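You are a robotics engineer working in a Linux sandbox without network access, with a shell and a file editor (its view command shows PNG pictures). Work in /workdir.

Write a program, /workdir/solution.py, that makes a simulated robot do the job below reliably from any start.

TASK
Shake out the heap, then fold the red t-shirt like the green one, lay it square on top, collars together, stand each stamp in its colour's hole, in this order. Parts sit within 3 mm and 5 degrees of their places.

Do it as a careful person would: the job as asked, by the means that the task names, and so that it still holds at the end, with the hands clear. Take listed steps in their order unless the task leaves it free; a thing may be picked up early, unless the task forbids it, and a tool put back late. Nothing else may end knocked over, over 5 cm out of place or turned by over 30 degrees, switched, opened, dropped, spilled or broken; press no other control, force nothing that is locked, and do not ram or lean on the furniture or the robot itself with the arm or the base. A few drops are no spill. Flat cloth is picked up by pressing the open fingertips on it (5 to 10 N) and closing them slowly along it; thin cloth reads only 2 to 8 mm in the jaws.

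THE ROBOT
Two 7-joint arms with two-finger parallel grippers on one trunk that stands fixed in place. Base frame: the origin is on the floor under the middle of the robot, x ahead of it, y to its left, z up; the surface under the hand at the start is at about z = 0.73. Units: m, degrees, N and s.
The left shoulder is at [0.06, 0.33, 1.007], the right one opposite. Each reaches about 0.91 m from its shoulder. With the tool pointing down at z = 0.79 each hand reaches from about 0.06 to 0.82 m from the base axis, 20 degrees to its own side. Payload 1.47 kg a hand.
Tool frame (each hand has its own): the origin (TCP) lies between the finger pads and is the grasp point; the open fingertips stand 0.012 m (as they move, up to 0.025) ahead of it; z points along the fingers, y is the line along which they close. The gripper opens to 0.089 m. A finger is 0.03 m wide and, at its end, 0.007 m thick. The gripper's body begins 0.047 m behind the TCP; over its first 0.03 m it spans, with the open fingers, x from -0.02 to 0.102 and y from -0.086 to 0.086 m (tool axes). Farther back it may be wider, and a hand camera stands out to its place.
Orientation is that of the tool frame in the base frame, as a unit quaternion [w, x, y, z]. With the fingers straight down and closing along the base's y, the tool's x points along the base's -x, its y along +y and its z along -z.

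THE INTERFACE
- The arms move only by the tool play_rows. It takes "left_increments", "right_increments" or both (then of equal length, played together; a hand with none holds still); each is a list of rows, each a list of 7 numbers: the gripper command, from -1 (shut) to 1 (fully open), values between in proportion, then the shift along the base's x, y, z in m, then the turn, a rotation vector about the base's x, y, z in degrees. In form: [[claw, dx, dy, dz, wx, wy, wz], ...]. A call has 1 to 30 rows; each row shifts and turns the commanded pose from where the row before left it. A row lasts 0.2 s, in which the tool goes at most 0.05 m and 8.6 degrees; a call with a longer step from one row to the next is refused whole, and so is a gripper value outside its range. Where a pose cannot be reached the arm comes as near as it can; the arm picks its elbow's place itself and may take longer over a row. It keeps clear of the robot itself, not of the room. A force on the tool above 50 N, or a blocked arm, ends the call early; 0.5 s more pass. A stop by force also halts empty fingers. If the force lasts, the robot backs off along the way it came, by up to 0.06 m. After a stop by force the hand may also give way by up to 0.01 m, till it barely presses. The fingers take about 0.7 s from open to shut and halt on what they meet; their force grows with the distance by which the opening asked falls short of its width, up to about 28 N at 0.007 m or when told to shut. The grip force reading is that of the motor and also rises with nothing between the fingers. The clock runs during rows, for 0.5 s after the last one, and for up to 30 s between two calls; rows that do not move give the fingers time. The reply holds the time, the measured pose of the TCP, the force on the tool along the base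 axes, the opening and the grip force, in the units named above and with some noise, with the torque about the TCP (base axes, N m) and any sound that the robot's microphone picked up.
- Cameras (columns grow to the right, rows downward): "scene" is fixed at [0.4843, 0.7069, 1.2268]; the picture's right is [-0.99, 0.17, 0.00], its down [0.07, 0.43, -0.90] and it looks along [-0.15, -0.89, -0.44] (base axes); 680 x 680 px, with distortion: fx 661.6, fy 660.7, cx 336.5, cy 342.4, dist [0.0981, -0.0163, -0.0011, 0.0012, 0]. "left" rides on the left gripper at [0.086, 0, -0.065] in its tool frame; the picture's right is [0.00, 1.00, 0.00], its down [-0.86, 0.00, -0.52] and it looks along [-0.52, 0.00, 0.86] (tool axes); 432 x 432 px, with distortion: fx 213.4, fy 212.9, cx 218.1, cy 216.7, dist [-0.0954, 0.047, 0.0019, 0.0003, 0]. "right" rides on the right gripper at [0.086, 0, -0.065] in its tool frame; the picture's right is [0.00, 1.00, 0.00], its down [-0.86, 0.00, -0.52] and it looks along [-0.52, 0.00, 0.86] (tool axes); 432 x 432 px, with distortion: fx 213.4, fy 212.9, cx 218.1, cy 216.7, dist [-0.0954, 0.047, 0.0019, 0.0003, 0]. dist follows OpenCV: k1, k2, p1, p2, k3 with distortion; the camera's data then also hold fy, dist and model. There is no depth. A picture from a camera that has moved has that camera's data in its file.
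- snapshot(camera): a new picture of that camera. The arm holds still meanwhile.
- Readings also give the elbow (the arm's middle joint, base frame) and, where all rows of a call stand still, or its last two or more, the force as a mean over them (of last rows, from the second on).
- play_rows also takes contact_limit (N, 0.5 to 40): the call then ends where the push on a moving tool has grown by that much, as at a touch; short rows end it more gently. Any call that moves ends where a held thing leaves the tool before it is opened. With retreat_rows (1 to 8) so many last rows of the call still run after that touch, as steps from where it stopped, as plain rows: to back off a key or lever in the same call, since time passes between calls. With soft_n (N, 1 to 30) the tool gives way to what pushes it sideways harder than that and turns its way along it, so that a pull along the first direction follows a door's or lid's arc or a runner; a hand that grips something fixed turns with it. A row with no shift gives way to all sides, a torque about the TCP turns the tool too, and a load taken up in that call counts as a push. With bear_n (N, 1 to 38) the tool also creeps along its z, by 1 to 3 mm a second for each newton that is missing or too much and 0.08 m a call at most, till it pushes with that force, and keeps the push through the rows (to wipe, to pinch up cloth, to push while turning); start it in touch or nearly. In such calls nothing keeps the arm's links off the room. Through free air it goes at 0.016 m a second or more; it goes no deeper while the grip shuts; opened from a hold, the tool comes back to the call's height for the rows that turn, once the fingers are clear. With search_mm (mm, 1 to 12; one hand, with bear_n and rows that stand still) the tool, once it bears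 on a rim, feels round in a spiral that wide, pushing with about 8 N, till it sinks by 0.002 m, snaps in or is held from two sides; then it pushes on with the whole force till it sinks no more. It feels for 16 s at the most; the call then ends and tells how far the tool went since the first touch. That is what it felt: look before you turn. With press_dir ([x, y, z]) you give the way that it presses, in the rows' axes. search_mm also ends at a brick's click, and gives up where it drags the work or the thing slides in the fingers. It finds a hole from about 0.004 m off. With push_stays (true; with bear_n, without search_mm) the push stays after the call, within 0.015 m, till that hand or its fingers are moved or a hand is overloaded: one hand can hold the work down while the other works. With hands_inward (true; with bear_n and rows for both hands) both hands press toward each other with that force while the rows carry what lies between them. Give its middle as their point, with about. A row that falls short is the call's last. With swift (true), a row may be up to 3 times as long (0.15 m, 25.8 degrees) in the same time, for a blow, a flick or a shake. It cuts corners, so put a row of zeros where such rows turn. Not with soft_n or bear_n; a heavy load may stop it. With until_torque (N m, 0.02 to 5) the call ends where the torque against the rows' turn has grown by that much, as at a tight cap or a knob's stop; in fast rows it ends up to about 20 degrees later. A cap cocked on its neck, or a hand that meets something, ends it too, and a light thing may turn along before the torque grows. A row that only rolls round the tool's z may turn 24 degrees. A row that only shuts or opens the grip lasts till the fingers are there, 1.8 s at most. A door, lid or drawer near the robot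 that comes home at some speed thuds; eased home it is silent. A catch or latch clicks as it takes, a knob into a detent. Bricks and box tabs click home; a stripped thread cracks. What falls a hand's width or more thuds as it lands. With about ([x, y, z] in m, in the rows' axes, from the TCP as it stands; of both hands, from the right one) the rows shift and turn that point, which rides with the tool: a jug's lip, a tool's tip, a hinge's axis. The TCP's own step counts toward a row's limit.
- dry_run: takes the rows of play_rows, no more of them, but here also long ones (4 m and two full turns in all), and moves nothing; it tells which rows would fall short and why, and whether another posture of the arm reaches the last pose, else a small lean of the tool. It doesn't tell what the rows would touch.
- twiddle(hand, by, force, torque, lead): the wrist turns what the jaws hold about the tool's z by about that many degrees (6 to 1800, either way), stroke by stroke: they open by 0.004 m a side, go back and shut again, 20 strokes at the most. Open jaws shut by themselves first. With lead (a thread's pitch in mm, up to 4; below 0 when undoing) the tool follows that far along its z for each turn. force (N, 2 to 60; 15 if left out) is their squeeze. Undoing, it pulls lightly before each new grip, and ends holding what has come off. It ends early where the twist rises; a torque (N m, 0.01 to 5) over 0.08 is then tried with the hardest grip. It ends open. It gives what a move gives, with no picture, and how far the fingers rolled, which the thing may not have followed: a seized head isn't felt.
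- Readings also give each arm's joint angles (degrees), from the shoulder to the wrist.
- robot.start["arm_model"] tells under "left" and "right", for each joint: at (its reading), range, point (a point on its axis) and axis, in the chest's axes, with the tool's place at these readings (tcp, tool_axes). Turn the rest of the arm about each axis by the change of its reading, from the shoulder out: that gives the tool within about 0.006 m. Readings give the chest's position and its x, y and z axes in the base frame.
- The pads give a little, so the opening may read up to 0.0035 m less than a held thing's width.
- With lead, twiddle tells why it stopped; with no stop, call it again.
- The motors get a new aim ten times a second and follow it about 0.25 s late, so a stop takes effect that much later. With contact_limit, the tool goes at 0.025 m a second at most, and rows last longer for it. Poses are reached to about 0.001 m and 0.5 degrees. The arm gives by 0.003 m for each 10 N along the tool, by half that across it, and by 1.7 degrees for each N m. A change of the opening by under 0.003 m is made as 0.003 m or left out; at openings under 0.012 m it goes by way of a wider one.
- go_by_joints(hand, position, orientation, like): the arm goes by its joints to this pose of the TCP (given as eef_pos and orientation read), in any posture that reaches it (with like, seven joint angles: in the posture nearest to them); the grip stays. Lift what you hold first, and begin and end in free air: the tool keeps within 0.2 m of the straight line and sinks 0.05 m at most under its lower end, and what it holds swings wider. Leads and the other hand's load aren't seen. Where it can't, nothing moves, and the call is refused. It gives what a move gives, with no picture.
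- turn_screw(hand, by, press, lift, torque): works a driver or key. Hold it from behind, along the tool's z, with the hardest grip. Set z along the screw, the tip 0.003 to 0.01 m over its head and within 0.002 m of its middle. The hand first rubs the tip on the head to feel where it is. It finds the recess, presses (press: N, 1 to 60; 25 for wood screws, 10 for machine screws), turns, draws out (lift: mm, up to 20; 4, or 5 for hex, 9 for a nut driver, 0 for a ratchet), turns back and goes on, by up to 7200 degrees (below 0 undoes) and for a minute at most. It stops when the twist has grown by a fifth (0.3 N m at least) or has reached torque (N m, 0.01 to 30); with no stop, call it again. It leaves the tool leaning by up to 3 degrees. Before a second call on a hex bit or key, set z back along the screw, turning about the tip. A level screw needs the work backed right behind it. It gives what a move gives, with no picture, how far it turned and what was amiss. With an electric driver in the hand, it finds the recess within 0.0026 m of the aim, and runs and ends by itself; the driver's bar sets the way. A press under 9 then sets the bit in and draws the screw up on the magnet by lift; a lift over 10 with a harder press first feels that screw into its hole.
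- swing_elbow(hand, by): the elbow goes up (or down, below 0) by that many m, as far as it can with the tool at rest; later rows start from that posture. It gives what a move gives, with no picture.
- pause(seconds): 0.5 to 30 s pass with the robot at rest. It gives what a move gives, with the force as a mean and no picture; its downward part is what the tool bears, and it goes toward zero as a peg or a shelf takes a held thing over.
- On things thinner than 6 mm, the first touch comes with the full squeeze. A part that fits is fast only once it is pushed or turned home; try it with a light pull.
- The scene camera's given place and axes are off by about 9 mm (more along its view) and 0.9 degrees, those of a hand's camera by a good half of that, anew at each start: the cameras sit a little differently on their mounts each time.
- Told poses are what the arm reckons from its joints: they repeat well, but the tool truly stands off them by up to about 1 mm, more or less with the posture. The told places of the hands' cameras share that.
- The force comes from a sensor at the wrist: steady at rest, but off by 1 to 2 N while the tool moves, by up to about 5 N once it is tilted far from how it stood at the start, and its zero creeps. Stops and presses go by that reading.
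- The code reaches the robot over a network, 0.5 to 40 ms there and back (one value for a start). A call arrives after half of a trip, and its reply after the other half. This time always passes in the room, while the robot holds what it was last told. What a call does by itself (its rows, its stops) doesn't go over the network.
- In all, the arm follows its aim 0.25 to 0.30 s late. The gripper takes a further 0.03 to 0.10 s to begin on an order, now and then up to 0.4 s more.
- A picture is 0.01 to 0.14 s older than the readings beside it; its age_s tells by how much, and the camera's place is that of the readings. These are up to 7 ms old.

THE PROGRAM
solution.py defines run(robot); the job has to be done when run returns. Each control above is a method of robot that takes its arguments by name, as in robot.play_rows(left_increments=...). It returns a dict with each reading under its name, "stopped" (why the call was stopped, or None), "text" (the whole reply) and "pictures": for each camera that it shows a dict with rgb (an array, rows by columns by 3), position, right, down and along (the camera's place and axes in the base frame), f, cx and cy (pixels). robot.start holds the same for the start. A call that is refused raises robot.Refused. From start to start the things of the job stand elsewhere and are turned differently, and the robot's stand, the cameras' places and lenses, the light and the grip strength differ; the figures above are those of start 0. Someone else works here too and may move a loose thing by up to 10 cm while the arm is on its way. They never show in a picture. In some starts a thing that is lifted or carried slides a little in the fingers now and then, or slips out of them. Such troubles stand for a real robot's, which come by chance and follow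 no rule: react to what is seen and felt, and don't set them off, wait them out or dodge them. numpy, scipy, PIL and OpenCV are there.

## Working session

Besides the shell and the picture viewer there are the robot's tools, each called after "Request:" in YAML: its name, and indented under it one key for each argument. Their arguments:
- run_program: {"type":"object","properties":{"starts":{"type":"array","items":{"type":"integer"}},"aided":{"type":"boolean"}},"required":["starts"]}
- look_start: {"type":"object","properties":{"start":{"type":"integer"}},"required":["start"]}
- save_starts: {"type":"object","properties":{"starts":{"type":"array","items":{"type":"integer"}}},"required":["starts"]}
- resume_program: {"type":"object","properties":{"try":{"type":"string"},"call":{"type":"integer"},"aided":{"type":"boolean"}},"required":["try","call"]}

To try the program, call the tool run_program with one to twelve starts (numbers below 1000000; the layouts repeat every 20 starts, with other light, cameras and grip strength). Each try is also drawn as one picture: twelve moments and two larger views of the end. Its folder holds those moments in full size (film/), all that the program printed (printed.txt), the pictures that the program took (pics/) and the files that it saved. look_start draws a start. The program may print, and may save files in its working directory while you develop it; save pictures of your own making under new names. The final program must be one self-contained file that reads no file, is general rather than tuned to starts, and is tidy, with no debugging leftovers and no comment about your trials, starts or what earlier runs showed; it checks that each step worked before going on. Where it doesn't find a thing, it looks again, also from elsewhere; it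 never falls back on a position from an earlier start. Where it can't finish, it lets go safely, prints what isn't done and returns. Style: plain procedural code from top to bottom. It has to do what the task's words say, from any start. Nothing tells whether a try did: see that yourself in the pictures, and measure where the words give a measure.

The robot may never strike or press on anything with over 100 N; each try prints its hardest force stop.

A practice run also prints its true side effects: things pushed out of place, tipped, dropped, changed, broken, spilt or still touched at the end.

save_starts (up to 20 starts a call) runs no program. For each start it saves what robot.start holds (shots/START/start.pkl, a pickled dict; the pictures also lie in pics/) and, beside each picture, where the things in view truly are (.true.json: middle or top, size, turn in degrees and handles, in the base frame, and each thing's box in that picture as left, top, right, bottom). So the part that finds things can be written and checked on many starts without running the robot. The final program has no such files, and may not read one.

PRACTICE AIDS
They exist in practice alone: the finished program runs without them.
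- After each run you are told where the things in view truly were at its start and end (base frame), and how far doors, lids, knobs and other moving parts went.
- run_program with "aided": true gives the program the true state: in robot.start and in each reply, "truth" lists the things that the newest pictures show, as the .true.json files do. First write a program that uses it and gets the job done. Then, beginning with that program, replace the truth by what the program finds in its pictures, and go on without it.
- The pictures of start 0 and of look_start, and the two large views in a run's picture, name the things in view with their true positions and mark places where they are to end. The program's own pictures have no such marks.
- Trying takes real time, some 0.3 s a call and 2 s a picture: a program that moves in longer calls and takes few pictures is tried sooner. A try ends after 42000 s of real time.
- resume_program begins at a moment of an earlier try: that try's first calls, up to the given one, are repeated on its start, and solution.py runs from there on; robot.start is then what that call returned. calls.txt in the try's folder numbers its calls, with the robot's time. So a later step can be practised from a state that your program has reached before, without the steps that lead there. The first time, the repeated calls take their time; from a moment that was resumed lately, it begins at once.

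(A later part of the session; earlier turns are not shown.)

```bash
cd /workdir; cat src/c_see.py src/f_stamps.py src/g_main.py
```

```text
# ---------------------------------------------------------------- seeing

def snapshot(hand):
    picture = dict(state['robot'].snapshot(camera=hand)['pictures'][hand])
    picture['told'] = np.array(picture['position']), np.array([picture['right'], picture['down'], picture['along']])
    picture['white'] = state['white'].get(hand)
    return corrected(picture, state['mount'][hand])


def corrected(picture, mount):
    """The picture with its camera put right by a shift (m) and a turn (rad) in the camera's axes."""
    place, axes = picture['told']
    return dict(picture, place=place + mount[:3] @ axes, axes=Rotation.from_rotvec(mount[3:]).as_matrix() @ axes)


def project(picture, xy, z):
    """The pixels (column, row) at which places show; far off the picture where they can't."""
    xy = np.asarray(xy, float)
    seen = (np.concatenate([xy, np.broadcast_to(z, xy.shape[:-1])[..., None]], -1) - picture['place']) @ picture['axes'].T
    depth = np.maximum(seen[..., 2], 1e-3)
    x, y = seen[..., 0] / depth, seen[..., 1] / depth
    k1, k2, p1, p2, k3 = picture['dist']
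    r2 = x * x + y * y
    gain = 1 + r2 * (k1 + r2 * (k2 + r2 * k3))
    u = picture['cx'] + picture['f'] * (x * gain + 2 * p1 * x * y + p2 * (r2 + 2 * x * x))
    v = picture['cy'] + picture['fy'] * (y * gain + p1 * (r2 + 2 * y * y) + 2 * p2 * x * y)
    return np.where((r2 < 3)[..., None], np.stack([u, v], -1), -1e4)


def unproject(picture, pixels, z):
    """The places at height z that pixels show."""
    lens = np.array([[picture['f'], 0, picture['cx']], [0, picture['fy'], picture['cy']], [0, 0, 1]])
    flat = cv2.undistortPoints(np.asarray(pixels, float).reshape(-1, 1, 2), lens, np.array(picture['dist'], float))[:, 0]
    rays = np.c_[flat, np.ones(len(flat))] @ picture['axes']
    return picture['place'][:2] + rays[:, :2] * (z - picture['place'][2]) / rays[:, 2:]


def colours_at(picture, xy, z):
    """The colours that a picture shows at a two-dimensional array of places."""
    pixels = project(picture, xy, z).astype(np.float32)
    return cv2.remap(picture['rgb'].astype(np.float32), pixels[..., 0], pixels[..., 1], cv2.INTER_LINEAR)


def grid(low, high, step):
    return np.stack(np.meshgrid(np.arange(low[0], high[0], step), np.arange(low[1], high[1], step), indexing='ij'), -1)


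def tint_gaps(rgb, white):
    """How far each colour lies from each of the known tints."""
    balanced = np.asarray(rgb) / white + 0.01
    shares = balanced / balanced.sum(-1, keepdims=True)
    return length(shares[..., None, :] - np.array(list(TINTS.values())))


def shows(picture, places, z, tint):
    """Where among the places a picture shows a tint."""
    return tint_gaps(colours_at(picture, places, z), picture['white']).argmin(-1) == list(TINTS).index(tint)


def patches(mask):
    """The connected parts of a mask, the largest first."""
    count, labels, stats, _ = cv2.connectedComponentsWithStats(mask.astype(np.uint8))
    return [labels == 1 + k for k in np.argsort(-stats[1:, cv2.CC_STAT_AREA])[:12]]


def ring_near(picture, guess):
    """The middle of the coloured ring that lies on white near a place, or None."""
    rays, radii = heading(np.arange(0, 360, 10)), np.arange(0.015, 0.0245, 0.00025)
    middle = np.array(guess, float)
    for _ in range(4):
        white = colours_at(picture, middle + rays[:, None] * radii[:, None], STRIP_Z).min(-1)
        rise = np.maximum(np.diff(cv2.GaussianBlur(white, (9, 1), 2), axis=1), 0)
        weight = np.maximum(rise - 0.5 * rise.max(1, keepdims=True), 0) + 1e-6
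        edge = weight @ (radii[1:] - 0.000125) / weight.sum(1)
        good = rise.max(1) > 0.4 * np.median(rise.max(1))
        for _ in range(3):
            fit = np.linalg.lstsq(np.c_[rays, np.ones(len(rays))][good], edge[good], rcond=None)[0]
            off = np.abs(rays @ fit[:2] + fit[2] - edge)
            good = (off <= max(0.0006, np.median(off))) & (white.max(1) > 1.4 * white.min(1) + 3)
        middle += fit[:2]
    return middle if good.sum() >= 28 and abs(fit[2] - RING_RADIUS) < 0.0015 else None


def find_rings(picture, around, span):
    """The row of six rings near a place: {colour: middle} and the strip's white, or None."""
    step = 0.002
    places = grid(np.array(around) - span, np.array(around) + span, step)
    view = colours_at(picture, places, STRIP_Z)
    white = np.log(view.min(-1) + 8)
    radius = length(grid((-0.024, -0.024), (0.025, 0.025), step))
    outer, inner = (np.abs(radius - RING_RADIUS - shift) < 0.0017 for shift in (0.0025, -0.003))
    score = cv2.filter2D(white, -1, outer / outer.sum() - inner / inner.sum())
    score[cv2.erode(view.max(-1), np.ones((15, 15))) == 0] = 0
    peaks = np.argwhere((score == cv2.dilate(score, np.ones((11, 11)))) & (score > 0.15))
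    best, row = 0.15, None
    for a in peaks:
        for b in peaks[np.abs(length(peaks - a) * step / (5 * RING_PITCH) - 1) < 0.06]:
            cells = np.linspace(a, b, 6)
            weakest = map_coordinates(score, cells.T, order=1).min()
            if weakest > best:
                best, row = weakest, places[0, 0] + cells * step
    if row is None or sum(ring_near(picture, middle) is not None for middle in row) < 4:
        return None
    white = np.median(colours_at(picture, (row[1:] + row[:-1])[None] / 2, STRIP_Z)[0], 0)
    tints = np.median(colours_at(picture, row[:, None] + 0.016 * heading(np.arange(0, 360, 20)), STRIP_Z), 1)
    order = linear_sum_assignment(tint_gaps(tints, white)[:, :6].T)[1]
    return dict(zip(COLOURS, row[order])), white


def look(hand, target, z, distance, turn=0):
    """A picture of a place from above, past the fingers, or None.

    The hand is turned by `turn` from the arm's easiest yaw, as far as the arm allows.
    """
    away = unit(np.asarray(target) - shoulder(hand)[:2])
    sight = np.array([-np.sin(np.radians(15)), 0, np.cos(np.radians(15))])
    ways, costs = [], []
    for extra in (0, -20, 20, -45, 45):
        for lean in (0, -12, 12, 24, 36):
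            yaw = angle(away) + 180 + turn + extra
            s = at((0, 0), 0, yaw, lean * away - 15 * heading(yaw), WIDE)
            s[:3] = np.r_[target, z] - frame(s) @ (distance * sight + CAMERA)
            ways.append(from_home(hand, s))
            costs.append(2e-4 * abs(extra) + 5e-4 * abs(lean))
    room, plan = best_plan({hand: ways}, {hand: costs})
    note('look', hand, target, room, plan[hand][0][1], plan[hand][1].round())
    if room < -0.01 or not begin_plan(plan):
        return None
    go({hand: plan[hand][0][1]}, {'rows': 2})
    picture = snapshot(hand)
    go_home(hand)
    return picture


def strip_middle():
    return np.mean(list(state['rings'].values()), 0)


def find_tray():
    """Looks for the tray's row of rings, from one place after another."""
    targets = [(0.42, -0.22), (0.42, -0.05), (0.60, -0.22), (0.35, -0.30), (0.55, 0.10)]
    for target in ([strip_middle()] if 'rings' in state else []) + targets:
        picture = look('right', target, STRIP_Z, 0.42)
        found = picture and find_rings(picture, target, 0.35)
        if found:
            rings, state['white']['right'] = found
            for colour, guess in rings.items():
                middle = ring_near(picture, guess)
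                rings[colour] = guess if middle is None else middle
            state['rings'] = rings
            return dict(picture, white=found[1])
    return None


def beside_tray():
    """The middle of the table's part beyond the tray, where the stamps wait."""
    return strip_middle() + (0.24, -0.13)


def find_wall():
    """The y at which the table ends on the right."""
    picture = look('right', beside_tray(), TABLE, 0.42)
    if picture is None:
        return state['wall']
    places = grid(beside_tray() - (0.08, 0.45), beside_tray() + (0.08, 0), 0.002)
    return places[0, np.argmax(shows(picture, places, TABLE, 'wood').mean(0) > 0.5), 1]


def calibrate(hand):
    """Finds how a hand's camera truly sits, from the rings as seen from several sides."""
    sightings = []
    for aside, distance, turn in ((0.02, 0.52, 0), (0, 0.25, -90), (0, 0.25, 90), (0.16, 0.36, -30), (-0.14, 0.36, -30)):
        picture = look(hand, strip_middle() + (0, aside), STRIP_Z, distance, turn if hand == 'right' else -turn)
        found = picture and find_rings(picture, strip_middle(), 0.25)
        if found:
            state['white'][hand] = found[1]
            middles = [ring_near(picture, guess) for guess in found[0].values()]
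            sightings += [(picture, k, project(picture, middle, STRIP_Z)) for k, middle in enumerate(middles) if middle is not None]
    if len(sightings) < 20:
        return False

    def errors(guess):
        off = [project(corrected(picture, guess[:6]), guess[6 + 2 * k:8 + 2 * k], STRIP_Z) - pixel for picture, k, pixel in sightings]
        return np.r_[np.ravel(off), 0.4 * guess[:6] / np.repeat([0.005, 0.008], 3)]

    fit = least_squares(errors, np.r_[state['mount'][hand], np.ravel(list(state['rings'].values()))], x_scale=0.001)
    note('calibrate', hand, len(sightings), fit.x[:6], np.std(fit.fun), fit.x[6:8], fit.x[-2:])
    if np.std(fit.fun) > 0.8:
        return False
    state['mount'][hand] = fit.x[:6]
    state['rings'] = dict(zip(COLOURS, fit.x[6:].reshape(6, 2)))
    return True


# ---------------------------------------------------------------- stamps

def standing_stamp(picture, colour, around, span, foot=TABLE):
    """Where a stamp of this colour stands near a place: its foot and its knob cover the same disc."""
    step = span / 150
    places = grid(np.array(around) - span, np.array(around) + span, step)
    both = shows(picture, places, foot + 0.005, colour) & shows(picture, places, foot + STAMP_HEIGHT - 0.003, colour)
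    for patch in patches(both):
        points = places[patch]
        if len(points) > 10:
            radii = 2 * np.sqrt(np.linalg.eigvalsh(np.cov(points.T)))
            if 0.5 * STAMP_RADIUS < radii[0] and radii[1] < 1.3 * STAMP_RADIUS:
                return points.mean(0)
    return None


def find_stamps(colours):
    """The places of the stamps that stand on the table."""
    found = {}
    beside = beside_tray()
    for shift in ((0, 0), (0.05, 0.12), (0.1, -0.05), (-0.1, 0.25)):
        picture = look('right', beside + shift, TABLE, 0.42)
        for colour in colours if picture else ():
            place = standing_stamp(picture, colour, beside + shift, 0.28)
            if place is not None:
                found.setdefault(colour, place)
        if len(found) == len(colours):
            break
    return found


def stamp_plan(place, hole, others):
    """Takes a stamp so that the fingers pass its neighbours and close across the row of holes."""
    row = angle(state['rings']['red'] - state['rings']['purple'])
    ways, costs = [], []
    for yaw in range(0, 360, 15):
        axes = np.array([heading(yaw), heading(yaw + 90)])
        gaps = [length(np.maximum(np.abs(axes @ (other - place)) - [0.017, 0.036], 0)) - STAMP_RADIUS for other in others]
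        for tilt in (0, -12, 12, -24, 24):
            for end in (row, row + 180):
                end = yaw + wrap(end - yaw)
                ways.append(from_home('right', at(place, TABLE + 0.13, yaw, tilt * heading(yaw), 0.044), at(z=TABLE + 0.052),
                                      at(z=TABLE + 0.13), at(hole, None, end, tilt * heading(end)), at(z=TABLE + 0.056)))
                costs.append(3 * max(0.012 - min(gaps + [1]), 0) + 2e-4 * abs(tilt) + 2e-5 * abs(end - yaw))
    return best_plan({'right': ways}, {'right': costs})


def stand_stamp(colour, places):
    """Carries one stamp to its hole; tells whether it went in."""
    place, hole = places[colour], state['rings'][colour]
    room, plan = stamp_plan(place, hole, [p for c, p in places.items() if c != colour])
    note('stamp', colour, place, room, plan['right'][0][1], plan['right'][1].round())
    if room < -0.015 or not begin_plan(plan):
        return False
    above, low, _, over, seated = plan['right'][0][1:]
    go({'right': above}, {'right': at(z=TABLE + 0.10)}, {'rows': 2})
    seen = standing_stamp(snapshot('right'), colour, place, 0.04)
    note('close look', seen)
    if seen is None or length(seen - place) > 0.008:
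        return False
    if not go({'right': at(seen)}, {'right': at(z=low[2]), 'step': 0.02}, contact_limit=6):
        return False
    go({'right': at(width=0.0)})
    if not 0.015 < reading('right', 'width') < 0.026:
        go({'right': at(width=0.044)})
        return False
    if not go({'right': at(z=above[2]), 'step': 0.03}, {'right': at(hole, None, over[3], over[4:6]), 'step': 0.035}, {'rows': 2}):
        return False
    seen = ring_near(snapshot('right'), hole)
    note('hole', hole, seen)
    if seen is None:
        seen = hole
    go({'right': at(seen)}, {'right': at(z=seated[2] + 0.026)})
    snapshot('right')
    go({'right': at(z=seated[2] - 0.003), 'step': 0.005}, contact_limit=3)
    note('depth', reading('right', 'eef_pos')[2] - seated[2])
    if reading('right', 'eef_pos')[2] > seated[2] + 0.004:
        call('play_rows', right_increments=[[-1, 0, 0, 0, 0, 0, 0]] * 3, bear_n=8, search_mm=6, press_dir=[0, 0, -1])
        state['aim']['right'] = measured('right', state['aim']['right'])
        note('depth', reading('right', 'eef_pos')[2] - seated[2])
    go({'right': at(width=0.04)}, {'right': at(z=above[2])}, {'rows': 2})
    seen = standing_stamp(snapshot('right'), colour, hole, 0.04, TABLE + 0.004)
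    return True


def stand_stamps():
    places = find_stamps(COLOURS)
    note('stamps', places)
    for colour in COLOURS[::-1]:
        for _ in range(2):
            if colour in places:
                done = stand_stamp(colour, places)
                go_home('right')
                if done:
                    del places[colour]
                    break
                places = find_stamps(list(places))


# ---------------------------------------------------------------- the job

def get_ready(robot):
    """Brings both hands home, finds the tray and the wall and sets the cameras right."""
    start = robot.start
    state.update(robot=robot, reply=start, model=start['arm_model'], chest=np.array(start['chest position']),
                 mount={h: np.zeros(6) for h in HANDS}, white={}, began=time.time())
    state['aim'] = {h: measured(h, at(yaw=0, width=WIDE)) for h in HANDS}
    state['wall'] = shoulder('right')[1] - 0.15
    for hand, side in zip(HANDS, (-1, 1)):
        unwind = 40 * side * np.sign(reading(hand, 'joint angles')[6])
        go({hand: at(HOME[hand][:2], HOME[hand][2], state['aim'][hand][3] + unwind)})
    for hand in HANDS[::-1]:
        if not any(('rings' in state and tries == 0 or find_tray()) and calibrate(hand) for tries in range(3)):
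            return False
    state['wall'] = find_wall()
    note('wall', state['wall'])
    return True
```

```bash
cd /workdir; cat dev/wrap.py dev/m_stamps.py dev/off.py dev/kfake.py dev/srep.py dev/build.sh
```

```text
# ================= development only
import pickle as _pickle
np.set_printoptions(precision=4, suppress=True, linewidth=250)
def note(*a):
    with open('log.txt', 'a') as f:
        print('  *', *[round(v, 4) if isinstance(v, float) else v for v in a], file=f)
class Logged:
    def __init__(s, robot):
        s.robot, s.start, s.Refused, s.n, s.t, s.truth = robot, robot.start, robot.Refused, 0, robot.start.get('t', 0), {}
        s.keep(robot.start)
        note('began', time.time())
    def keep(s, r):
        for th in r.get('truth', []):
            s.truth[th['name']] = th
    def __getattr__(s, name):
        def f(**kw):
            t = time.time()
            try:
                r = getattr(s.robot, name)(**kw)
            except s.Refused as e:
                note('REFUSED', name, e); raise
            s.n += 1
            s.keep(r)
            with open('calls.pkl', 'ab') as o:
                _pickle.dump((name, kw, {k: v for k, v in r.items() if k != 'pictures'}, {k: state.get(k) for k in ('mount', 'white', 'wall', 'rings')}), o)
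            with open('log.txt', 'a') as o:
                if 't' in r:
                    n = max([len(v) for k, v in kw.items() if k.endswith('increments')] + [0])
                    print('#%d %s n=%d t=%.1f dt=%.1f real=%.0f' % (s.n, name, n, r['t'], r['t'] - s.t, time.time() - t),
                          *[f"| {h[0]} {np.array(r[h+'_eef_pos'])} w={r[h+'_width']} F={r[h+'_force']} J={np.round(r[h+'_joint angles']).astype(int).tolist()}"
                            for h in HANDS if kw.get('hand') == h or h + '_increments' in kw], file=o)
                    s.t = r['t']
                    for line in r['text'].split('\n'):
                        if not line.startswith(('t:', 'left_', 'right_', 'chest', 'left joints allow', 'right joints allow')):
                            print('   >', line, file=o)
                else:
                    print('#%d SNAP %s' % (s.n, kw.get('camera')), file=o)
            return r
        return f
def guarded(job, robot):
    import traceback
    robot = Logged(robot)
    try:
        job(robot)
    except Exception:
        note('CRASH', traceback.format_exc()); print('CRASH', traceback.format_exc()[-300:])
    note('ended', time.time())
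def job(robot):
    if get_ready(robot):
        stand_stamps()
def run(robot):
    guarded(job, robot)
"""Offline access to the program's functions and to saved pictures."""
import sys, glob, json, pickle, os
sys.path.insert(0, '/workdir/dev')
import numpy as np, cv2
np.set_printoptions(precision=4, suppress=True, linewidth=220)
def note(*a, **k): pass
for _f in sorted(glob.glob('/workdir/src/*.py')):
    exec(compile(open(_f).read(), _f, 'exec'))
from sheet import sheet
def load(path, mount=np.zeros(6)):
    path = path[:-4] if path.endswith('.png') else path
    p = json.load(open(path + '.json'))
    p = {k: (np.array(v) if isinstance(v, list) else v) for k, v in p.items()}
    p['rgb'] = cv2.imread(path + '.png')[:, :, ::-1].copy()
    p['told'] = p['position'], np.array([p['right'], p['down'], p['along']])
    return corrected(p, mount)
def bgr(rgb, gain=None):
    gain = gain or 130 / max(np.percentile(rgb.max(-1), 70), 1)
    return np.clip(rgb[..., ::-1] * gain, 0, 255).astype(np.uint8).copy()
def calls(d):
    f = open(d + '/calls.pkl', 'rb'); out = []
    while True:
        try: out.append(pickle.load(f))
        except EOFError: return out
def shots(d):
    """{call number: picture as the program had it (with 'truth')}"""
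    cs = calls(d); files = [f for f in sorted(glob.glob(d + '/pics/*.png')) if '/000_' not in f]
    out = {}
    snaps = [(i + 1, c) for i, c in enumerate(cs) if c[0] == 'snapshot']
    for (n, c), f in zip(snaps, files):
        cam = c[1]['camera']; st = c[3]
        p = load(f, st['mount'].get(cam, np.zeros(6))); p['white'] = (st['white'] or {}).get(cam); p['cam'] = cam
        p['truth'] = {t['name']: t for t in c[2].get('truth', [])}; p['rings'] = st['rings']
        out[n] = p
    return out
def use_model(k):
    st = pickle.load(open(f'/workdir/shots/{k % 20}/start.pkl', 'rb'))
    state.update(reply=st, model=st['arm_model'], chest=np.array(st['chest position']), wall=-0.48 - 0.2 * (k % 20 == 13))
    state['aim'] = {h: measured(h, at(yaw=0, width=WIDE)) for h in HANDS}
    return st
"""Kinematic stand-in robot on top of the program's own arm model (no pictures of its own)."""
import copy
from off import *
class Refused(Exception): pass
class KFake:
    Refused = Refused
    def __init__(s, k):
        s.start = pickle.load(open(f'/workdir/shots/{k}/start.pkl', 'rb'))
        s.r = {a: copy.deepcopy(b) for a, b in s.start.items() if a not in ('pictures', 'arm_model')}
        state.update(model=s.start['arm_model'], chest=np.array(s.start['chest position']))
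        s.q = {h: np.array(s.r[h + '_joint angles'])[None] for h in HANDS}
        s.p = {h: np.array(s.r[h + '_eef_pos'], float) for h in HANDS}
        s.R = {h: Rotation.from_quat(np.roll(s.r[h + '_orientation'], -1)) for h in HANDS}
        s.w = {h: WIDE for h in HANDS}
        s.worst = []
    def state_of(s, h):
        axes = s.R[h].as_matrix()
        lean = unit(axes[:2, 2]) * np.degrees(np.arccos(np.clip(-axes[2, 2], -1, 1)))
        level = Rotation.from_rotvec([-lean[1], lean[0], 0], degrees=True).apply(axes[:, 0])
        return np.array([[*s.p[h], angle(-level), *lean, 0]])
    def reply(s, text='', stopped=None):
        r = s.r = dict(s.r, text=text, stopped=stopped)
        for h in HANDS:
            r[h + '_eef_pos'] = s.p[h].tolist(); r[h + '_orientation'] = np.roll(s.R[h].as_quat(), 1).tolist()
            r[h + '_joint angles'] = s.q[h][0].tolist(); r[h + '_width'] = s.width(h)
        return r
    def width(s, h): return max(s.w[h], 0.004)
    def row(s, kw): pass
    def play_rows(s, left_increments=None, right_increments=None, swift=False, **kw):
        rows = {h: r for h, r in zip(HANDS, (left_increments, right_increments)) if r}
        n = len(next(iter(rows.values()))); assert 1 <= n <= 30 and all(len(r) == n for r in rows.values())
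        for i in range(n):
            for h in rows:
                row = np.array(rows[h][i]); f = 3 if swift else 1
                assert length(row[1:4]) <= 0.05 * f and length(row[4:]) <= 8.6 * f and -1 <= row[0] <= 1, row
                s.p[h] = s.p[h] + row[1:4]; s.R[h] = Rotation.from_rotvec(row[4:], degrees=True) * s.R[h]; s.w[h] = (row[0] + 1) * WIDE / 2
                for _ in range(2): s.q[h] = step_toward(h, s.q[h], s.state_of(h))
            b = {h: arm_balls(h, s.q[h]) for h in HANDS}
            apart = (length(b['left'][0][0][:, None] - b['right'][0][0]) - BALL_RADII - BALL_RADII[:, None]).min()
            s.worst.append((b['left'][1][0], b['right'][1][0], apart, max(length(b[h][0][0, -1] - s.p[h]) for h in HANDS)))
            s.r['t'] += 0.2
            stop = s.row(dict(kw, swift=swift))
            if stop: return s.reply('', stop)
        s.r['t'] += 0.5
        return s.reply()
    def go_by_joints(s, hand, position, orientation, like):
        s.p[hand] = np.array(position); s.R[hand] = Rotation.from_quat(np.roll(orientation, -1)); s.q[hand] = np.array(like)[None]
        s.r['t'] += 3
        return s.reply()
    def pause(s, seconds): return s.reply()
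    def camera(s, h):
        p = dict(s.start['pictures'][h]); R = s.R[h].as_matrix()
        a = np.radians(31.2)
        p.update(position=s.p[h] + R @ CAMERA, right=R[:, 1], down=R @ [-np.cos(a), 0, -np.sin(a)], along=R @ [-np.sin(a), 0, np.cos(a)])
        return p
    def snapshot(s, camera): return dict(pictures={camera: s.camera(camera)})
import sys,re; sys.path.insert(0,'/workdir/dev')
from off import *
for d in sys.argv[1:]:
    cs=calls(d); T={}
    for c in cs:
        for t in c[2].get('truth',[]): T[t['name']]=t
    tray=T['gift tray']; a=tray['yaw']+90
    err=[]
    for k,c in enumerate(COLOURS):
        hole=np.array(tray['centre'][:2])+heading(a)*(2.5-k)*0.046+heading(a+90)*0.117
        t=T[c+' peg stamp']; err.append('%d/%d'%(1000*length(t['centre'][:2]-hole),t['tilt']))
    txt=open(d+'/log.txt').read()
    print(d[5:],*err,'tray',tray['centre'][:2],tray['yaw'],'searches',sum('search_mm' in c[1] for c in cs),'wall',re.findall(r'\* wall (\S+)',txt),'leant',re.findall(r'up to (\d+) N',txt),'reach',txt.count('out of reach'),'left',txt.count('left the'),'CRASH' if 'CRASH' in txt else '','REFUSED' if 'REFUSED' in txt else '')
#!/bin/bash
# build.sh main.py : development build
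cd /workdir; cat src/*.py dev/wrap.py "$@" > solution.py; python3 -m py_compile solution.py
```

```bash
cd /workdir; python3 dev/srep.py runs/009_*; grep -h '\* calibrate' runs/009_*/log.txt | cut -c1-170; grep -h '\* stamps' runs/009_*/log.txt | sed 's/array//g' | cut -c1-260
```

```text
009_start0 2/0 2/0 1/0 265/0 373/0 1/0 tray [0.366, -0.242] -90.0 searches 1 wall ['-0.4815'] leant ['27'] reach 0 left 0  
009_start1 1/0 0/0 1/0 1/0 420/0 1/0 tray [0.368, -0.246] -90.0 searches 1 wall ['-0.4847'] leant [] reach 0 left 0  
009_start10 1/0 2/0 0/0 2/0 0/0 0/0 tray [0.366, -0.245] -89.0 searches 1 wall ['-0.4858'] leant [] reach 0 left 0  
009_start13 19/90 0/0 1/0 0/0 306/0 0/0 tray [0.356, -0.443] -90.0 searches 3 wall ['-0.6817'] leant [] reach 0 left 0  
009_start15 1/0 1/0 1/0 0/0 0/0 2/0 tray [0.372, -0.249] -90.0 searches 2 wall ['-0.4856'] leant [] reach 0 left 0  
009_start2 2/0 1/0 1/0 1/0 355/0 1/0 tray [0.363, -0.249] -90.0 searches 2 wall ['-0.4857'] leant [] reach 0 left 0  
009_start4 1/0 1/0 1/0 0/0 338/0 0/0 tray [0.364, -0.244] -89.0 searches 2 wall ['-0.4836'] leant [] reach 0 left 0  
009_start5 8/0 0/0 1/0 1/0 1/0 1/0 tray [0.369, -0.238] -89.0 searches 2 wall ['-0.4847'] leant [] reach 0 left 0  
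009_start6 1/0 0/0 0/0 1/0 330/0 1/0 tray [0.367, -0.244] -90.0 searches 0 wall ['-0.483'] leant [] reach 0 left 0  
009_start7 1/0 1/0 1/0 1/0 320/0 1/0 tray [0.368, -0.245] -90.0 searches 0 wall ['-0.4846'] leant [] reach 0 left 0  
009_start8 170/90 1/0 318/90 0/0 301/0 1/0 tray [0.362, -0.25] -89.0 searches 1 wall ['-0.4859'] leant ['78', '34'] reach 0 left 1  
009_start9 1/0 5/16 0/0 268/0 1/0 1/0 tray [0.359, -0.248] -89.0 searches 2 wall ['-0.4848'] leant [] reach 0 left 0  
  * calibrate right 30 [-0.0022  0.003  -0.0026 -0.0032  0.0104  0.0005] 0.1094 [ 0.4812 -0.1258] [ 0.2511 -0.126 ]
  * calibrate left 27 [-0.0005 -0.0029 -0.0071 -0.0097 -0.0052  0.0004] 0.1353 [ 0.4818 -0.1274] [ 0.2522 -0.1277]
  * calibrate right 30 [-0.0019  0.0013  0.0084  0.002   0.0059  0.0001] 0.119 [ 0.4815 -0.1276] [ 0.2513 -0.1276]
  * calibrate left 30 [ 0.0008 -0.0029 -0.0035  0.0153  0.0003  0.0022] 0.1694 [ 0.4811 -0.1289] [ 0.2516 -0.1285]
  * calibrate right 21 [ 0.0057 -0.0022 -0.0023  0.0009 -0.0022  0.0022] 0.0845 [ 0.4808 -0.129 ] [ 0.2509 -0.129 ]
  * calibrate left 29 [ 0.0048  0.0006  0.0044  0.0046  0.007  -0.0114] 0.1177 [ 0.4817 -0.1277] [ 0.252  -0.1279]
  * calibrate right 29 [ 0.0024  0.0016  0.0033  0.0016 -0.0004  0.0016] 0.0586 [ 0.4813 -0.3277] [ 0.2518 -0.3279]
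  * calibrate left 29 [-0.0055 -0.0037  0.0016  0.0031 -0.0095  0.0006] 0.1112 [ 0.4821 -0.3277] [ 0.2525 -0.3278]
  * calibrate right 24 [ 0.0037 -0.0001 -0.0088 -0.0042  0.0079 -0.0003] 0.1648 [ 0.4826 -0.1273] [ 0.2525 -0.1275]
  * calibrate left 28 [-0.0033 -0.0022  0.0046  0.0046 -0.0089 -0.0005] 0.1136 [ 0.482  -0.1276] [ 0.2524 -0.1275]
  * calibrate right 29 [0.0067 0.0054 0.0026 0.0119 0.0046 0.0006] 0.129 [ 0.4811 -0.1283] [ 0.2511 -0.1284]
  * calibrate left 24 [ 0.0008  0.0001  0.0069 -0.0003 -0.0075  0.0002] 0.0977 [ 0.4817 -0.1275] [ 0.252  -0.1278]
  * calibrate right 30 [-0.0033  0.0022  0.0072 -0.0073 -0.0008 -0.0043] 0.1297 [ 0.4809 -0.1289] [ 0.2509 -0.1289]
  * calibrate left 30 [ 0.0026 -0.0016 -0.0023  0.0016  0.0054 -0.0001] 0.061 [ 0.4809 -0.1276] [ 0.251  -0.1276]
  * calibrate right 30 [-0.0066  0.0033  0.0017 -0.0069  0.0114 -0.0094] 0.142 [ 0.4806 -0.1286] [ 0.2509 -0.129 ]
  * calibrate left 30 [ 0.0013  0.0017  0.0072  0.0033 -0.0108 -0.0001] 0.1266 [ 0.4811 -0.1263] [ 0.2514 -0.1271]
  * calibrate right 30 [-0.0016  0.0038 -0.0021  0.007  -0.0072 -0.0043] 0.1026 [ 0.4811 -0.1274] [ 0.2511 -0.1275]
  * calibrate left 29 [-0.0066 -0.0019 -0.0006  0.0167 -0.0069 -0.0055] 0.1645 [ 0.4817 -0.1269] [ 0.2523 -0.1272]
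  * calibrate right 30 [-0.0005 -0.0029  0.0025  0.0074 -0.0142  0.0077] 0.1337 [ 0.4807 -0.1283] [ 0.251  -0.1281]
  * calibrate left 30 [-0.0056 -0.0037 -0.0033 -0.0039 -0.0018  0.0095] 0.1316 [ 0.4817 -0.1264] [ 0.2519 -0.1267]
  * calibrate right 30 [ 0.0028 -0.0096 -0.01   -0.0057 -0.0047  0.0009] 0.166 [ 0.4834 -0.1288] [ 0.2533 -0.129 ]
  * calibrate left 29 [ 0.0037  0.0054 -0.004  -0.0034 -0.0047 -0.0052] 0.1421 [ 0.4818 -0.1279] [ 0.2519 -0.1279]
  * calibrate right 28 [ 0.0021  0.0033 -0.0035 -0.0035  0.0016 -0.0095] 0.0926 [ 0.4833 -0.1276] [ 0.253  -0.1278]
  * calibrate left 30 [ 0.0034 -0.0026  0.0004 -0.0026 -0.0054 -0.0001] 0.0974 [ 0.481 -0.129] [ 0.2512 -0.1286]
  * stamps {'red': ([ 0.6804, -0.2159]), 'orange': ([ 0.6264, -0.0959]), 'yellow': ([ 0.6666, -0.2834]), 'green': ([ 0.6   , -0.1822]), 'blue': ([ 0.5839, -0.3615]), 'purple': ([ 0.5495, -0.257 ])}
  * stamps {'red': ([ 0.6738, -0.1359]), 'orange': ([ 0.5959, -0.1786]), 'yellow': ([ 0.6106, -0.4106]), 'blue': ([ 0.6713, -0.3275]), 'purple': ([ 0.5723, -0.2787]), 'green': ([ 0.6464, -0.1819])}
  * stamps {'red': ([ 0.611 , -0.2228]), 'orange': ([ 0.6833, -0.1523]), 'yellow': ([ 0.6717, -0.378 ]), 'blue': ([ 0.5454, -0.3147]), 'purple': ([ 0.567 , -0.1867]), 'green': ([ 0.6271, -0.1567])}
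  * stamps {'red': ([ 0.6737, -0.532 ]), 'orange': ([ 0.5959, -0.3312]), 'yellow': ([ 0.571 , -0.5854]), 'green': ([ 0.6622, -0.4308]), 'blue': ([ 0.5459, -0.4861]), 'purple': ([ 0.5968, -0.4782])}
  * stamps {'red': ([ 0.65 , -0.191]), 'orange': ([ 0.5766, -0.1228]), 'yellow': ([ 0.6126, -0.2593]), 'green': ([ 0.6013, -0.2023]), 'blue': ([ 0.6836, -0.2657]), 'purple': ([ 0.6515, -0.1406])}
  * stamps {'red': ([ 0.6444, -0.2418]), 'orange': ([ 0.6851, -0.1577]), 'yellow': ([ 0.6592, -0.293 ]), 'green': ([ 0.5964, -0.2258]), 'blue': ([ 0.5753, -0.3471]), 'purple': ([ 0.6066, -0.1261])}
  * stamps {'red': ([ 0.6349, -0.3036]), 'orange': ([ 0.6068, -0.1838]), 'yellow': ([ 0.6224, -0.3577]), 'blue': ([ 0.5764, -0.3112]), 'purple': ([ 0.6836, -0.1098]), 'green': ([ 0.575 , -0.1276])}
  * stamps {'red': ([ 0.6207, -0.309 ]), 'orange': ([ 0.6052, -0.1352]), 'yellow': ([ 0.6714, -0.2856]), 'green': ([ 0.6641, -0.1953]), 'blue': ([ 0.658 , -0.3788]), 'purple': ([ 0.6166, -0.2567])}
  * stamps {'red': ([ 0.667 , -0.1916]), 'orange': ([ 0.5807, -0.1044]), 'yellow': ([ 0.6231, -0.3549]), 'green': ([ 0.641, -0.125]), 'blue': ([ 0.579 , -0.2976]), 'purple': ([ 0.5398, -0.2326])}
  * stamps {'red': ([ 0.6765, -0.247 ]), 'orange': ([ 0.5953, -0.1903]), 'yellow': ([ 0.6738, -0.4042]), 'blue': ([ 0.5968, -0.2401]), 'purple': ([ 0.5482, -0.2522]), 'green': ([ 0.6373, -0.1395])}
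  * stamps {'red': ([ 0.5979, -0.2642]), 'orange': ([ 0.6105, -0.106 ]), 'yellow': ([ 0.6246, -0.3876]), 'green': ([ 0.6691, -0.2263]), 'blue': ([ 0.5562, -0.2751]), 'purple': ([ 0.5672, -0.1697])}
  * stamps {'red': ([ 0.6518, -0.2556]), 'orange': ([ 0.6145, -0.1805]), 'yellow': ([ 0.5484, -0.2637]), 'blue': ([ 0.6607, -0.3808]), 'purple': ([ 0.5607, -0.1879]), 'green': ([ 0.6012, -0.1372])}
```

```bash
cd /workdir; cat dev/e3.py dev/base.py | head -290
```

```text
def inward(m, p, radius=0.035):
    near = (m > 0) & (np.hypot(GX - p[0], GY - p[1]) < radius)
    return unit(np.array([GX[near].mean(), GY[near].mean()]) - p)

def pinch(grips, others={}):
    above, low, shut, up = dict(others), {}, {}, {}
    for h, (g, closing) in grips.items():
        yaw = free_yaw(h, g, closing)
        lean = reach_lean(h, g, 0.80)
        side = heading(closing + 90)
        lean = side * np.clip((lean @ side) * 1.3, -35, 35)
        t = np.radians(np.linalg.norm(lean))
        tip = g - unit(lean) * 0.024 * np.sin(t)
        z = TABLE + 0.024 * np.cos(t) + 0.012 * np.sin(t)
        above[h] = at(tip, 0.83, yaw, lean, S['open'])
        low[h] = at(z=z + 0.001)
        shut[h] = at(z=z + 0.003, width=0.0)
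        up[h] = at(z=z + 0.04)
    go(above, {h: at(z=0.785) for h in grips}, dict(low, rows=2), dict(rows=1), dict(shut, rows=S['ramp'], ramp=True), dict(rows=2))
    go(up)
    return all(S['r'][h + '_width'] > 0.001 for h in grips)

def hold(h, xy, z, yaw=None):
    return at(xy, z, yaw, reach_lean(h, xy, z))

def view(h, xy, z=1.12):
    d = np.asarray(xy) - SHOULDER[h][:2]
    return at(xy, z, angle(d) + 180, unit(d) * 25, 0.0888)

def one_hand(h):
    o = 'right' if h == 'left' else 'left'
    sgn = 1 if h == 'left' else -1
    top = np.array([0.42, 0.2 if h == 'left' else 0.12])
    yaw = free_yaw(h, top, 90) if h == 'left' else 230
    park = at([0.42, -0.2], 1.1, 230, [0, 10]) if o == 'right' else at([0.42, 0.5], 1.1, 190, [10, 0])
    go({h: at(z=0.9), o: at(z=max(0.9, S['aim'][o][2]))}, {h: hold(h, top, 1.27, yaw), o: park})
    go({h: at(z=1.33), 'step': 0.14}, {}, {h: at(z=1.22), 'step': 0.14}, {}, {h: at(z=1.33), 'step': 0.14}, {}, {h: at(z=1.22), 'step': 0.14}, swift=True)
    snap('scene', 'hang')
    if h == 'left':
        go({h: hold(h, [0.42, 0.03], 1.17), o: at([0.42, -0.25])}, {h: at([0.42, 0.50], 0.775, None, [0, 0]), o: view(o, [0.45, 0.1])})
    else:
        go({h: hold(h, [0.40, 0.37], 1.19), o: at([0.45, 0.62])}, {h: at([0.40, -0.04], 0.79, None, [0, 15]), o: view(o, [0.50, 0.33])})
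    m, c = red_top(snap(o, 'rope'))
    d = np.linalg.norm(c - S['aim'][h][:2], axis=1)
    tip = c[np.argmax(d)]
    log('tip', tip, 'length', d.max())
    return m, tip, d.max()

def two_hands(width, direction):
    mid = np.array([0.47, 0.17])
    a, b = S['aim']['left'], S['aim']['right']
    turn = (90 - angle(a[:2] - b[:2]) + 180) % 360 - 180
    half = np.linalg.norm(a[:2] - b[:2]) / 2
    legs = [{h: at(z=0.88) for h in HANDS}]
    k = max(2, int(abs(turn) / 30) + 1)
    for i in range(1, k + 1):
        f = i / k
        c = (a[:2] + b[:2]) / 2 * (1 - f) + mid * f
        d = heading(90 - turn * (1 - f)) * (half * (1 - f) + max(width / 2, half) * f)
        legs.append({h: hold(h, c + s * d, 0.88 + 0.35 * f, S['aim'][h][3] + turn * f) for h, s in (('left', 1), ('right', -1))})
    go(*legs)
    snap('scene', 'before stretch')
    go({'left': at([0.47, 0.17 + 0.26]), 'right': at([0.47, 0.17 - 0.26]), 'step': 0.01}, contact_limit=3.0)
    log('STRETCH', np.linalg.norm(pose('left')[0] - pose('right')[0]), S['r']['left_force'], S['r']['right_force'])
    ys = {h: S['aim'][h][1] - s * 0.002 for h, s in (('left', 1), ('right', -1))}
    both = lambda x, z, **kw: dict({h: at([x, ys[h]], z) for h in HANDS}, **kw)
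    go(both(0.47, 1.29, step=0.14), {}, both(0.47, 1.19, step=0.14), {}, both(0.47, 1.29, step=0.14), {}, both(0.47, 1.19, step=0.14), swift=True)
    snap('scene', 'hang2'); snap('left', 'hang2')
    x0, x1 = (0.23, 0.68) if direction > 0 else (0.72, 0.25)
    lay = lambda x, z, **kw: dict({h: hold(h, [x, ys[h]], z) for h in HANDS}, **kw)
    go(lay(x0, 1.13), lay(x1 - direction * 0.07, 0.79), lay(x1, 0.768))
    go({h: at(width=0.04) for h in HANDS}, {h: at(z=0.85) for h in HANDS}, dict(left=view('left', [0.55, 0.2], 1.13), right=at([0.42, -0.2], 1.05, 230, [0, 10])))
    return red_top(snap('left', 'laid'))

def free_tests():
    ready()
    for name, rows in (('updown', [0.1, -0.1] * 3), ('updown0', [0.1, 0, -0.1, 0] * 3), ('small', [0.05, -0.05] * 4), ('two', [0.07, 0.07, -0.07, -0.07] * 2), ('long', [0.14, 0, 0, -0.14, 0, 0])):
        for ax in (2, 0):
            log('SWIFT', name, ax)
            call('play_rows', left_increments=[[1] + [v * (i == ax) for i in range(3)] + [0, 0, 0] for v in rows], swift=True)
    log('SWIFT wrist')
    call('play_rows', left_increments=[[1, 0, 0, 0, 0, v, 0] for v in [20, -20] * 3], swift=True)
    log('plain')
    call('play_rows', left_increments=[[1, 0, 0, v, 0, 0, 0] for v in [0.05, -0.05] * 4])
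    go(dict(left=at([0.42, 0.45])))
    for s in (view('right', [0.45, -0.2], 1.1), at([0.42, -0.15], 0.92, 200, [20, 0]), at([0.36, -0.15], 0.92, 270, [0, 0]), at([0.36, -0.12], 0.92, 130, [0, 0]),
              at([0.27, -0.123], 0.84, 180, [0, 0]), at([0.47, -0.123], 0.84, 180, [0, 0]), at([0.65, -0.25], 0.95, 180, [15, 0]), at([0.61, -0.211], 0.85, 180, [0, 0]), at([0.61, -0.211], 0.85, 270, [0, 0])):
        go(dict(right=s))
        snap('right')

def run(robot):
    begin(robot)
    k = which(robot)
    log('layout', k, time.time())
    if k == 3:
        return free_tests()
    S['ramp'] = (1, 2, 3)[k % 3]
    S['open'] = 0.045
    m, c = red_top(robot.start['pictures']['left'])
    ready()
    mid = np.array([GX[m > 0].mean(), GY[m > 0].mean()])
    tip = c[np.argmax(np.linalg.norm(c - mid, axis=1))]
    n = inward(m, tip)
    pinch({'left': (tip + n * 0.012, angle(n))})
    m, tip, length = one_hand('left')
    n = inward(m, tip)
    pinch({'right': (tip + n * 0.012, angle(n) + 90 * (k % 2))}, {'left': at(width=0.06)})
    m, tip, length = one_hand('right')
    n = inward(m, tip)
    pinch({'left': (tip + n * 0.015, 0)})
    m, c = two_hands(length - 0.03, -1)
    last = None
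    for rnd in range(2):
        own = np.array(S['true']['own_corners'])[:, :2]
        gap = np.array([np.linalg.norm(c - p, axis=1).min() for p in own])
        pairs = [(0, 1), (2, 3), (1, 2), (0, 3)]
        cost = [max(gap[i], gap[j], 0.012) + 0.001 * q + (0.02 if (i, j) == last else 0) + (np.linalg.norm(own[i] - own[j]) < 0.15) for q, (i, j) in enumerate(pairs)]
        last = pairs[int(np.argmin(cost))]
        pts = [c[np.argmin(np.linalg.norm(c - own[i], axis=1))] for i in last]
        pts.sort(key=lambda p: np.linalg.norm(p - SHOULDER['right'][:2]))
        log('PAIR', last, gap, pts)
        closing = angle(pts[1] - pts[0]) + 90
        pinch({h: (p + inward(m, p) * 0.018, closing) for h, p in zip(('right', 'left'), pts)})
        m, c = two_hands({(0, 1): 0.22, (2, 3): 0.36}.get(last, 0.22), 1 if rnd else -1)
    log('total', time.time() - S['t0'])
import time, pickle
import numpy as np
import cv2
from scipy.spatial.transform import Rotation as Rot
np.set_printoptions(precision=4, suppress=True, linewidth=220)
S = {}
DOWN = np.array([[-1.0, 0, 0], [0, 1, 0], [0, 0, -1]])
HANDS = ('left', 'right')
SHOULDER = {'left': np.array([0.06, 0.33, 1.007]), 'right': np.array([0.06, -0.33, 1.007])}
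TABLE = 0.73

def log(*a):
    with open('log.txt', 'a') as f:
        print(*a, file=f)

def unit(v):
    return np.asarray(v, float) / max(np.linalg.norm(v), 1e-9)

def angle(v):
    return float(np.degrees(np.arctan2(v[1], v[0])))

def heading(a):
    return np.array([np.cos(np.radians(a)), np.sin(np.radians(a))])

def frame(s):
    return Rot.from_rotvec([s[5], -s[4], 0], degrees=True).as_matrix() @ Rot.from_euler('z', s[3], degrees=True).as_matrix() @ DOWN

def pose(h):
    r = S['r']
    w, x, y, z = r[h + '_orientation']
    return np.array(r[h + '_eef_pos'], float), Rot.from_quat([x, y, z, w]).as_matrix()

def measured(h, yaw, width):
    p, R = pose(h)
    z = R[:, 2]
    lean = unit(z[:2]) * np.degrees(np.arccos(np.clip(-z[2], -1, 1)))
    flat = Rot.from_rotvec([lean[1], -lean[0], 0], degrees=True).as_matrix().T @ R
    a = angle(-flat[:2, 0])
    return np.array([*p, yaw + (a - yaw + 180) % 360 - 180, *lean, width])

def begin(robot):
    S['robot'] = robot
    S['r'] = robot.start
    S['aim'] = {h: measured(h, 10 if abs(pose(h)[1][0, 0] + 1) < 0.01 else 180, robot.start[h + '_width'] if robot.start[h + '_width'] > 0.015 else 0.0) for h in HANDS}
    S['t0'] = time.time()
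    S['n'] = 0

def call(name, **kw):
    t = time.time(); t0 = S['r']['t']
    r = getattr(S['robot'], name)(**kw)
    S['n'] += 1
    with open('calls.pkl', 'ab') as f:
        pickle.dump((name, kw, {k: v for k, v in r.items() if k != 'pictures'}), f)
    if 't' in r:
        S['r'] = r
        n = max([len(v) for k, v in kw.items() if k.endswith('increments')] + [0])
        log('#%d %s n=%d t=%.1f dt=%.1f real=%.0f' % (S['n'], name, n, r['t'], r['t'] - t0, time.time() - t),
            *[f"| {h[0]} {np.array(r[h+'_eef_pos'])} w={r[h+'_width']} F={r[h+'_force']} J={np.round(r[h+'_joint angles']).astype(int).tolist()}" for h in HANDS])
        for line in r['text'].split('\n'):
            if not line.startswith(('t:', 'left_', 'right_', 'chest', 'left joints allow', 'right joints allow')):
                log('   >', line)
    return r

def at(xy=None, z=None, yaw=None, lean=None, width=None):
    s = np.full(7, np.nan)
    for i, v in ((slice(0, 2), xy), (2, z), (3, yaw), (slice(4, 6), lean), (6, width)):
        if v is not None:
            s[i] = v
    return s

def go(*legs, **opts):
    hands = [h for h in HANDS if any(h in leg for leg in legs)]
    track = {h: [S['aim'][h]] for h in hands}
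    for leg in legs:
        a = {h: track[h][-1] for h in hands}
        b = {h: np.where(np.isnan(leg[h]), a[h], leg[h]) if h in leg else a[h] for h in hands}
        need = max(max(np.linalg.norm((b[h] - a[h])[:3]) / leg.get('step', 0.049), np.linalg.norm((b[h] - a[h])[3:6]) / leg.get('turn', 7.8)) for h in hands)
        n = max(leg.get('rows', 1), int(np.ceil(need)))
        for h in hands:
            for i in range(1, n + 1):
                s = a[h] + (b[h] - a[h]) * i / n
                if not leg.get('ramp'):
                    s[6] = b[h][6]
                track[h].append(s)
    total = len(track[hands[0]]) - 1
    for i in range(0, total, 30):
        j = min(i + 30, total)
        rows = {h + '_increments': [[float(np.clip(b[6] / 0.0444 - 1, -1, 1)), *(b - a)[:3].tolist(), *Rot.from_matrix(frame(b) @ frame(a).T).as_rotvec(degrees=True).tolist()]
                                    for a, b in zip(track[h][i:j], track[h][i + 1:j + 1])] for h in hands}
        r = call('play_rows', **rows, **opts)
        short = bool(r['stopped']) or 'out of reach' in r['text']
        for h in hands:
            s = track[h][j]
            if short:
                s = min(track[h][i:j + 1][::-1], key=lambda s: np.linalg.norm(s[:3] - pose(h)[0]) + 0.1 * np.linalg.norm(frame(s) - pose(h)[1]))
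                s = measured(h, s[3], s[6])
            S['aim'][h] = s
        if short:
            return False
    return True

def reach_lean(h, xy, z, least=0.0):
    d = np.asarray(xy) - SHOULDER[h][:2]
    for t in np.arange(least, 76, 1.0):
        c, s = heading(t)
        if np.hypot(np.linalg.norm(d) - 0.076 * c - 0.247 * s, z + 0.247 * c - 0.076 * s - SHOULDER[h][2]) < 0.615:
            break
    return unit(d) * t

def free_yaw(h, xy, closing, bias=0.0):
    mid = angle(np.asarray(xy) - SHOULDER[h][:2]) + 180 + bias
    return mid + (closing - 90 - mid + 90) % 180 - 90

def snap(cam, tag=''):
    r = call('snapshot', camera=cam)
    for th in r.get('truth', []):
        if th['name'] == 'red t-shirt':
            S['true'] = th
    log('#%d SNAP' % S['n'], cam, tag, {k: S['true'][k] for k in ('lies_open', 'own_corners', 'neck', 'top_z')} if 'true' in S else '')
    return r['pictures'][cam]

def project(p, X):
    d = np.asarray(X, float) - p['position']
    z = d @ p['along']
    x, y = d @ p['right'] / z, d @ p['down'] / z
    k1, k2, p1, p2, k3 = p['dist']
    r2 = x * x + y * y
    g = 1 + r2 * (k1 + r2 * (k2 + r2 * k3))
    u = p['cx'] + p['f'] * (x * g + 2 * p1 * x * y + p2 * (r2 + 2 * x * x))
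    v = p['cy'] + p['fy'] * (y * g + p1 * (r2 + 2 * y * y) + 2 * p2 * x * y)
    bad = (z <= 0.01) | (r2 > 3.0)
    return np.stack([np.where(bad, -1e4, u), np.where(bad, -1e4, v)], -1)

RES = 0.002
GX, GY = np.meshgrid(np.arange(0.1, 1.0, RES), np.arange(-0.1, 0.7, RES), indexing='ij')

def red_top(p, z=0.734):
    uv = project(p, np.stack([GX, GY, np.full_like(GX, z)], -1)).astype(np.float32)
    im = cv2.remap(cv2.GaussianBlur(p['rgb'], (0, 0), 0.7), uv[..., 0], uv[..., 1], cv2.INTER_LINEAR).astype(np.float32)
    m = ((im[..., 0] > 2.0 * im[..., 1]) & (im[..., 0] > 14)).astype(np.uint8)
    m = cv2.morphologyEx(m, cv2.MORPH_CLOSE, np.ones((7, 7), np.uint8))
    c = max(cv2.findContours(m, cv2.RETR_EXTERNAL, cv2.CHAIN_APPROX_NONE)[0], key=cv2.contourArea)[:, 0]
    m = np.zeros_like(m); cv2.fillPoly(m, [c], 1)
    return m, np.stack([GX[c[:, 1], c[:, 0]], GY[c[:, 1], c[:, 0]]], -1)

def ready():
    go(dict(left=at([0.42, 0.28], 1.12), right=at([0.42, -0.18], 1.12)))
    go(dict(left=at(yaw=200), right=at(yaw=200), turn=22))
    for h in HANDS:
        call('swing_elbow', hand=h, by=0.3)
        S['aim'][h] = measured(h, 200, 0.0888)
```

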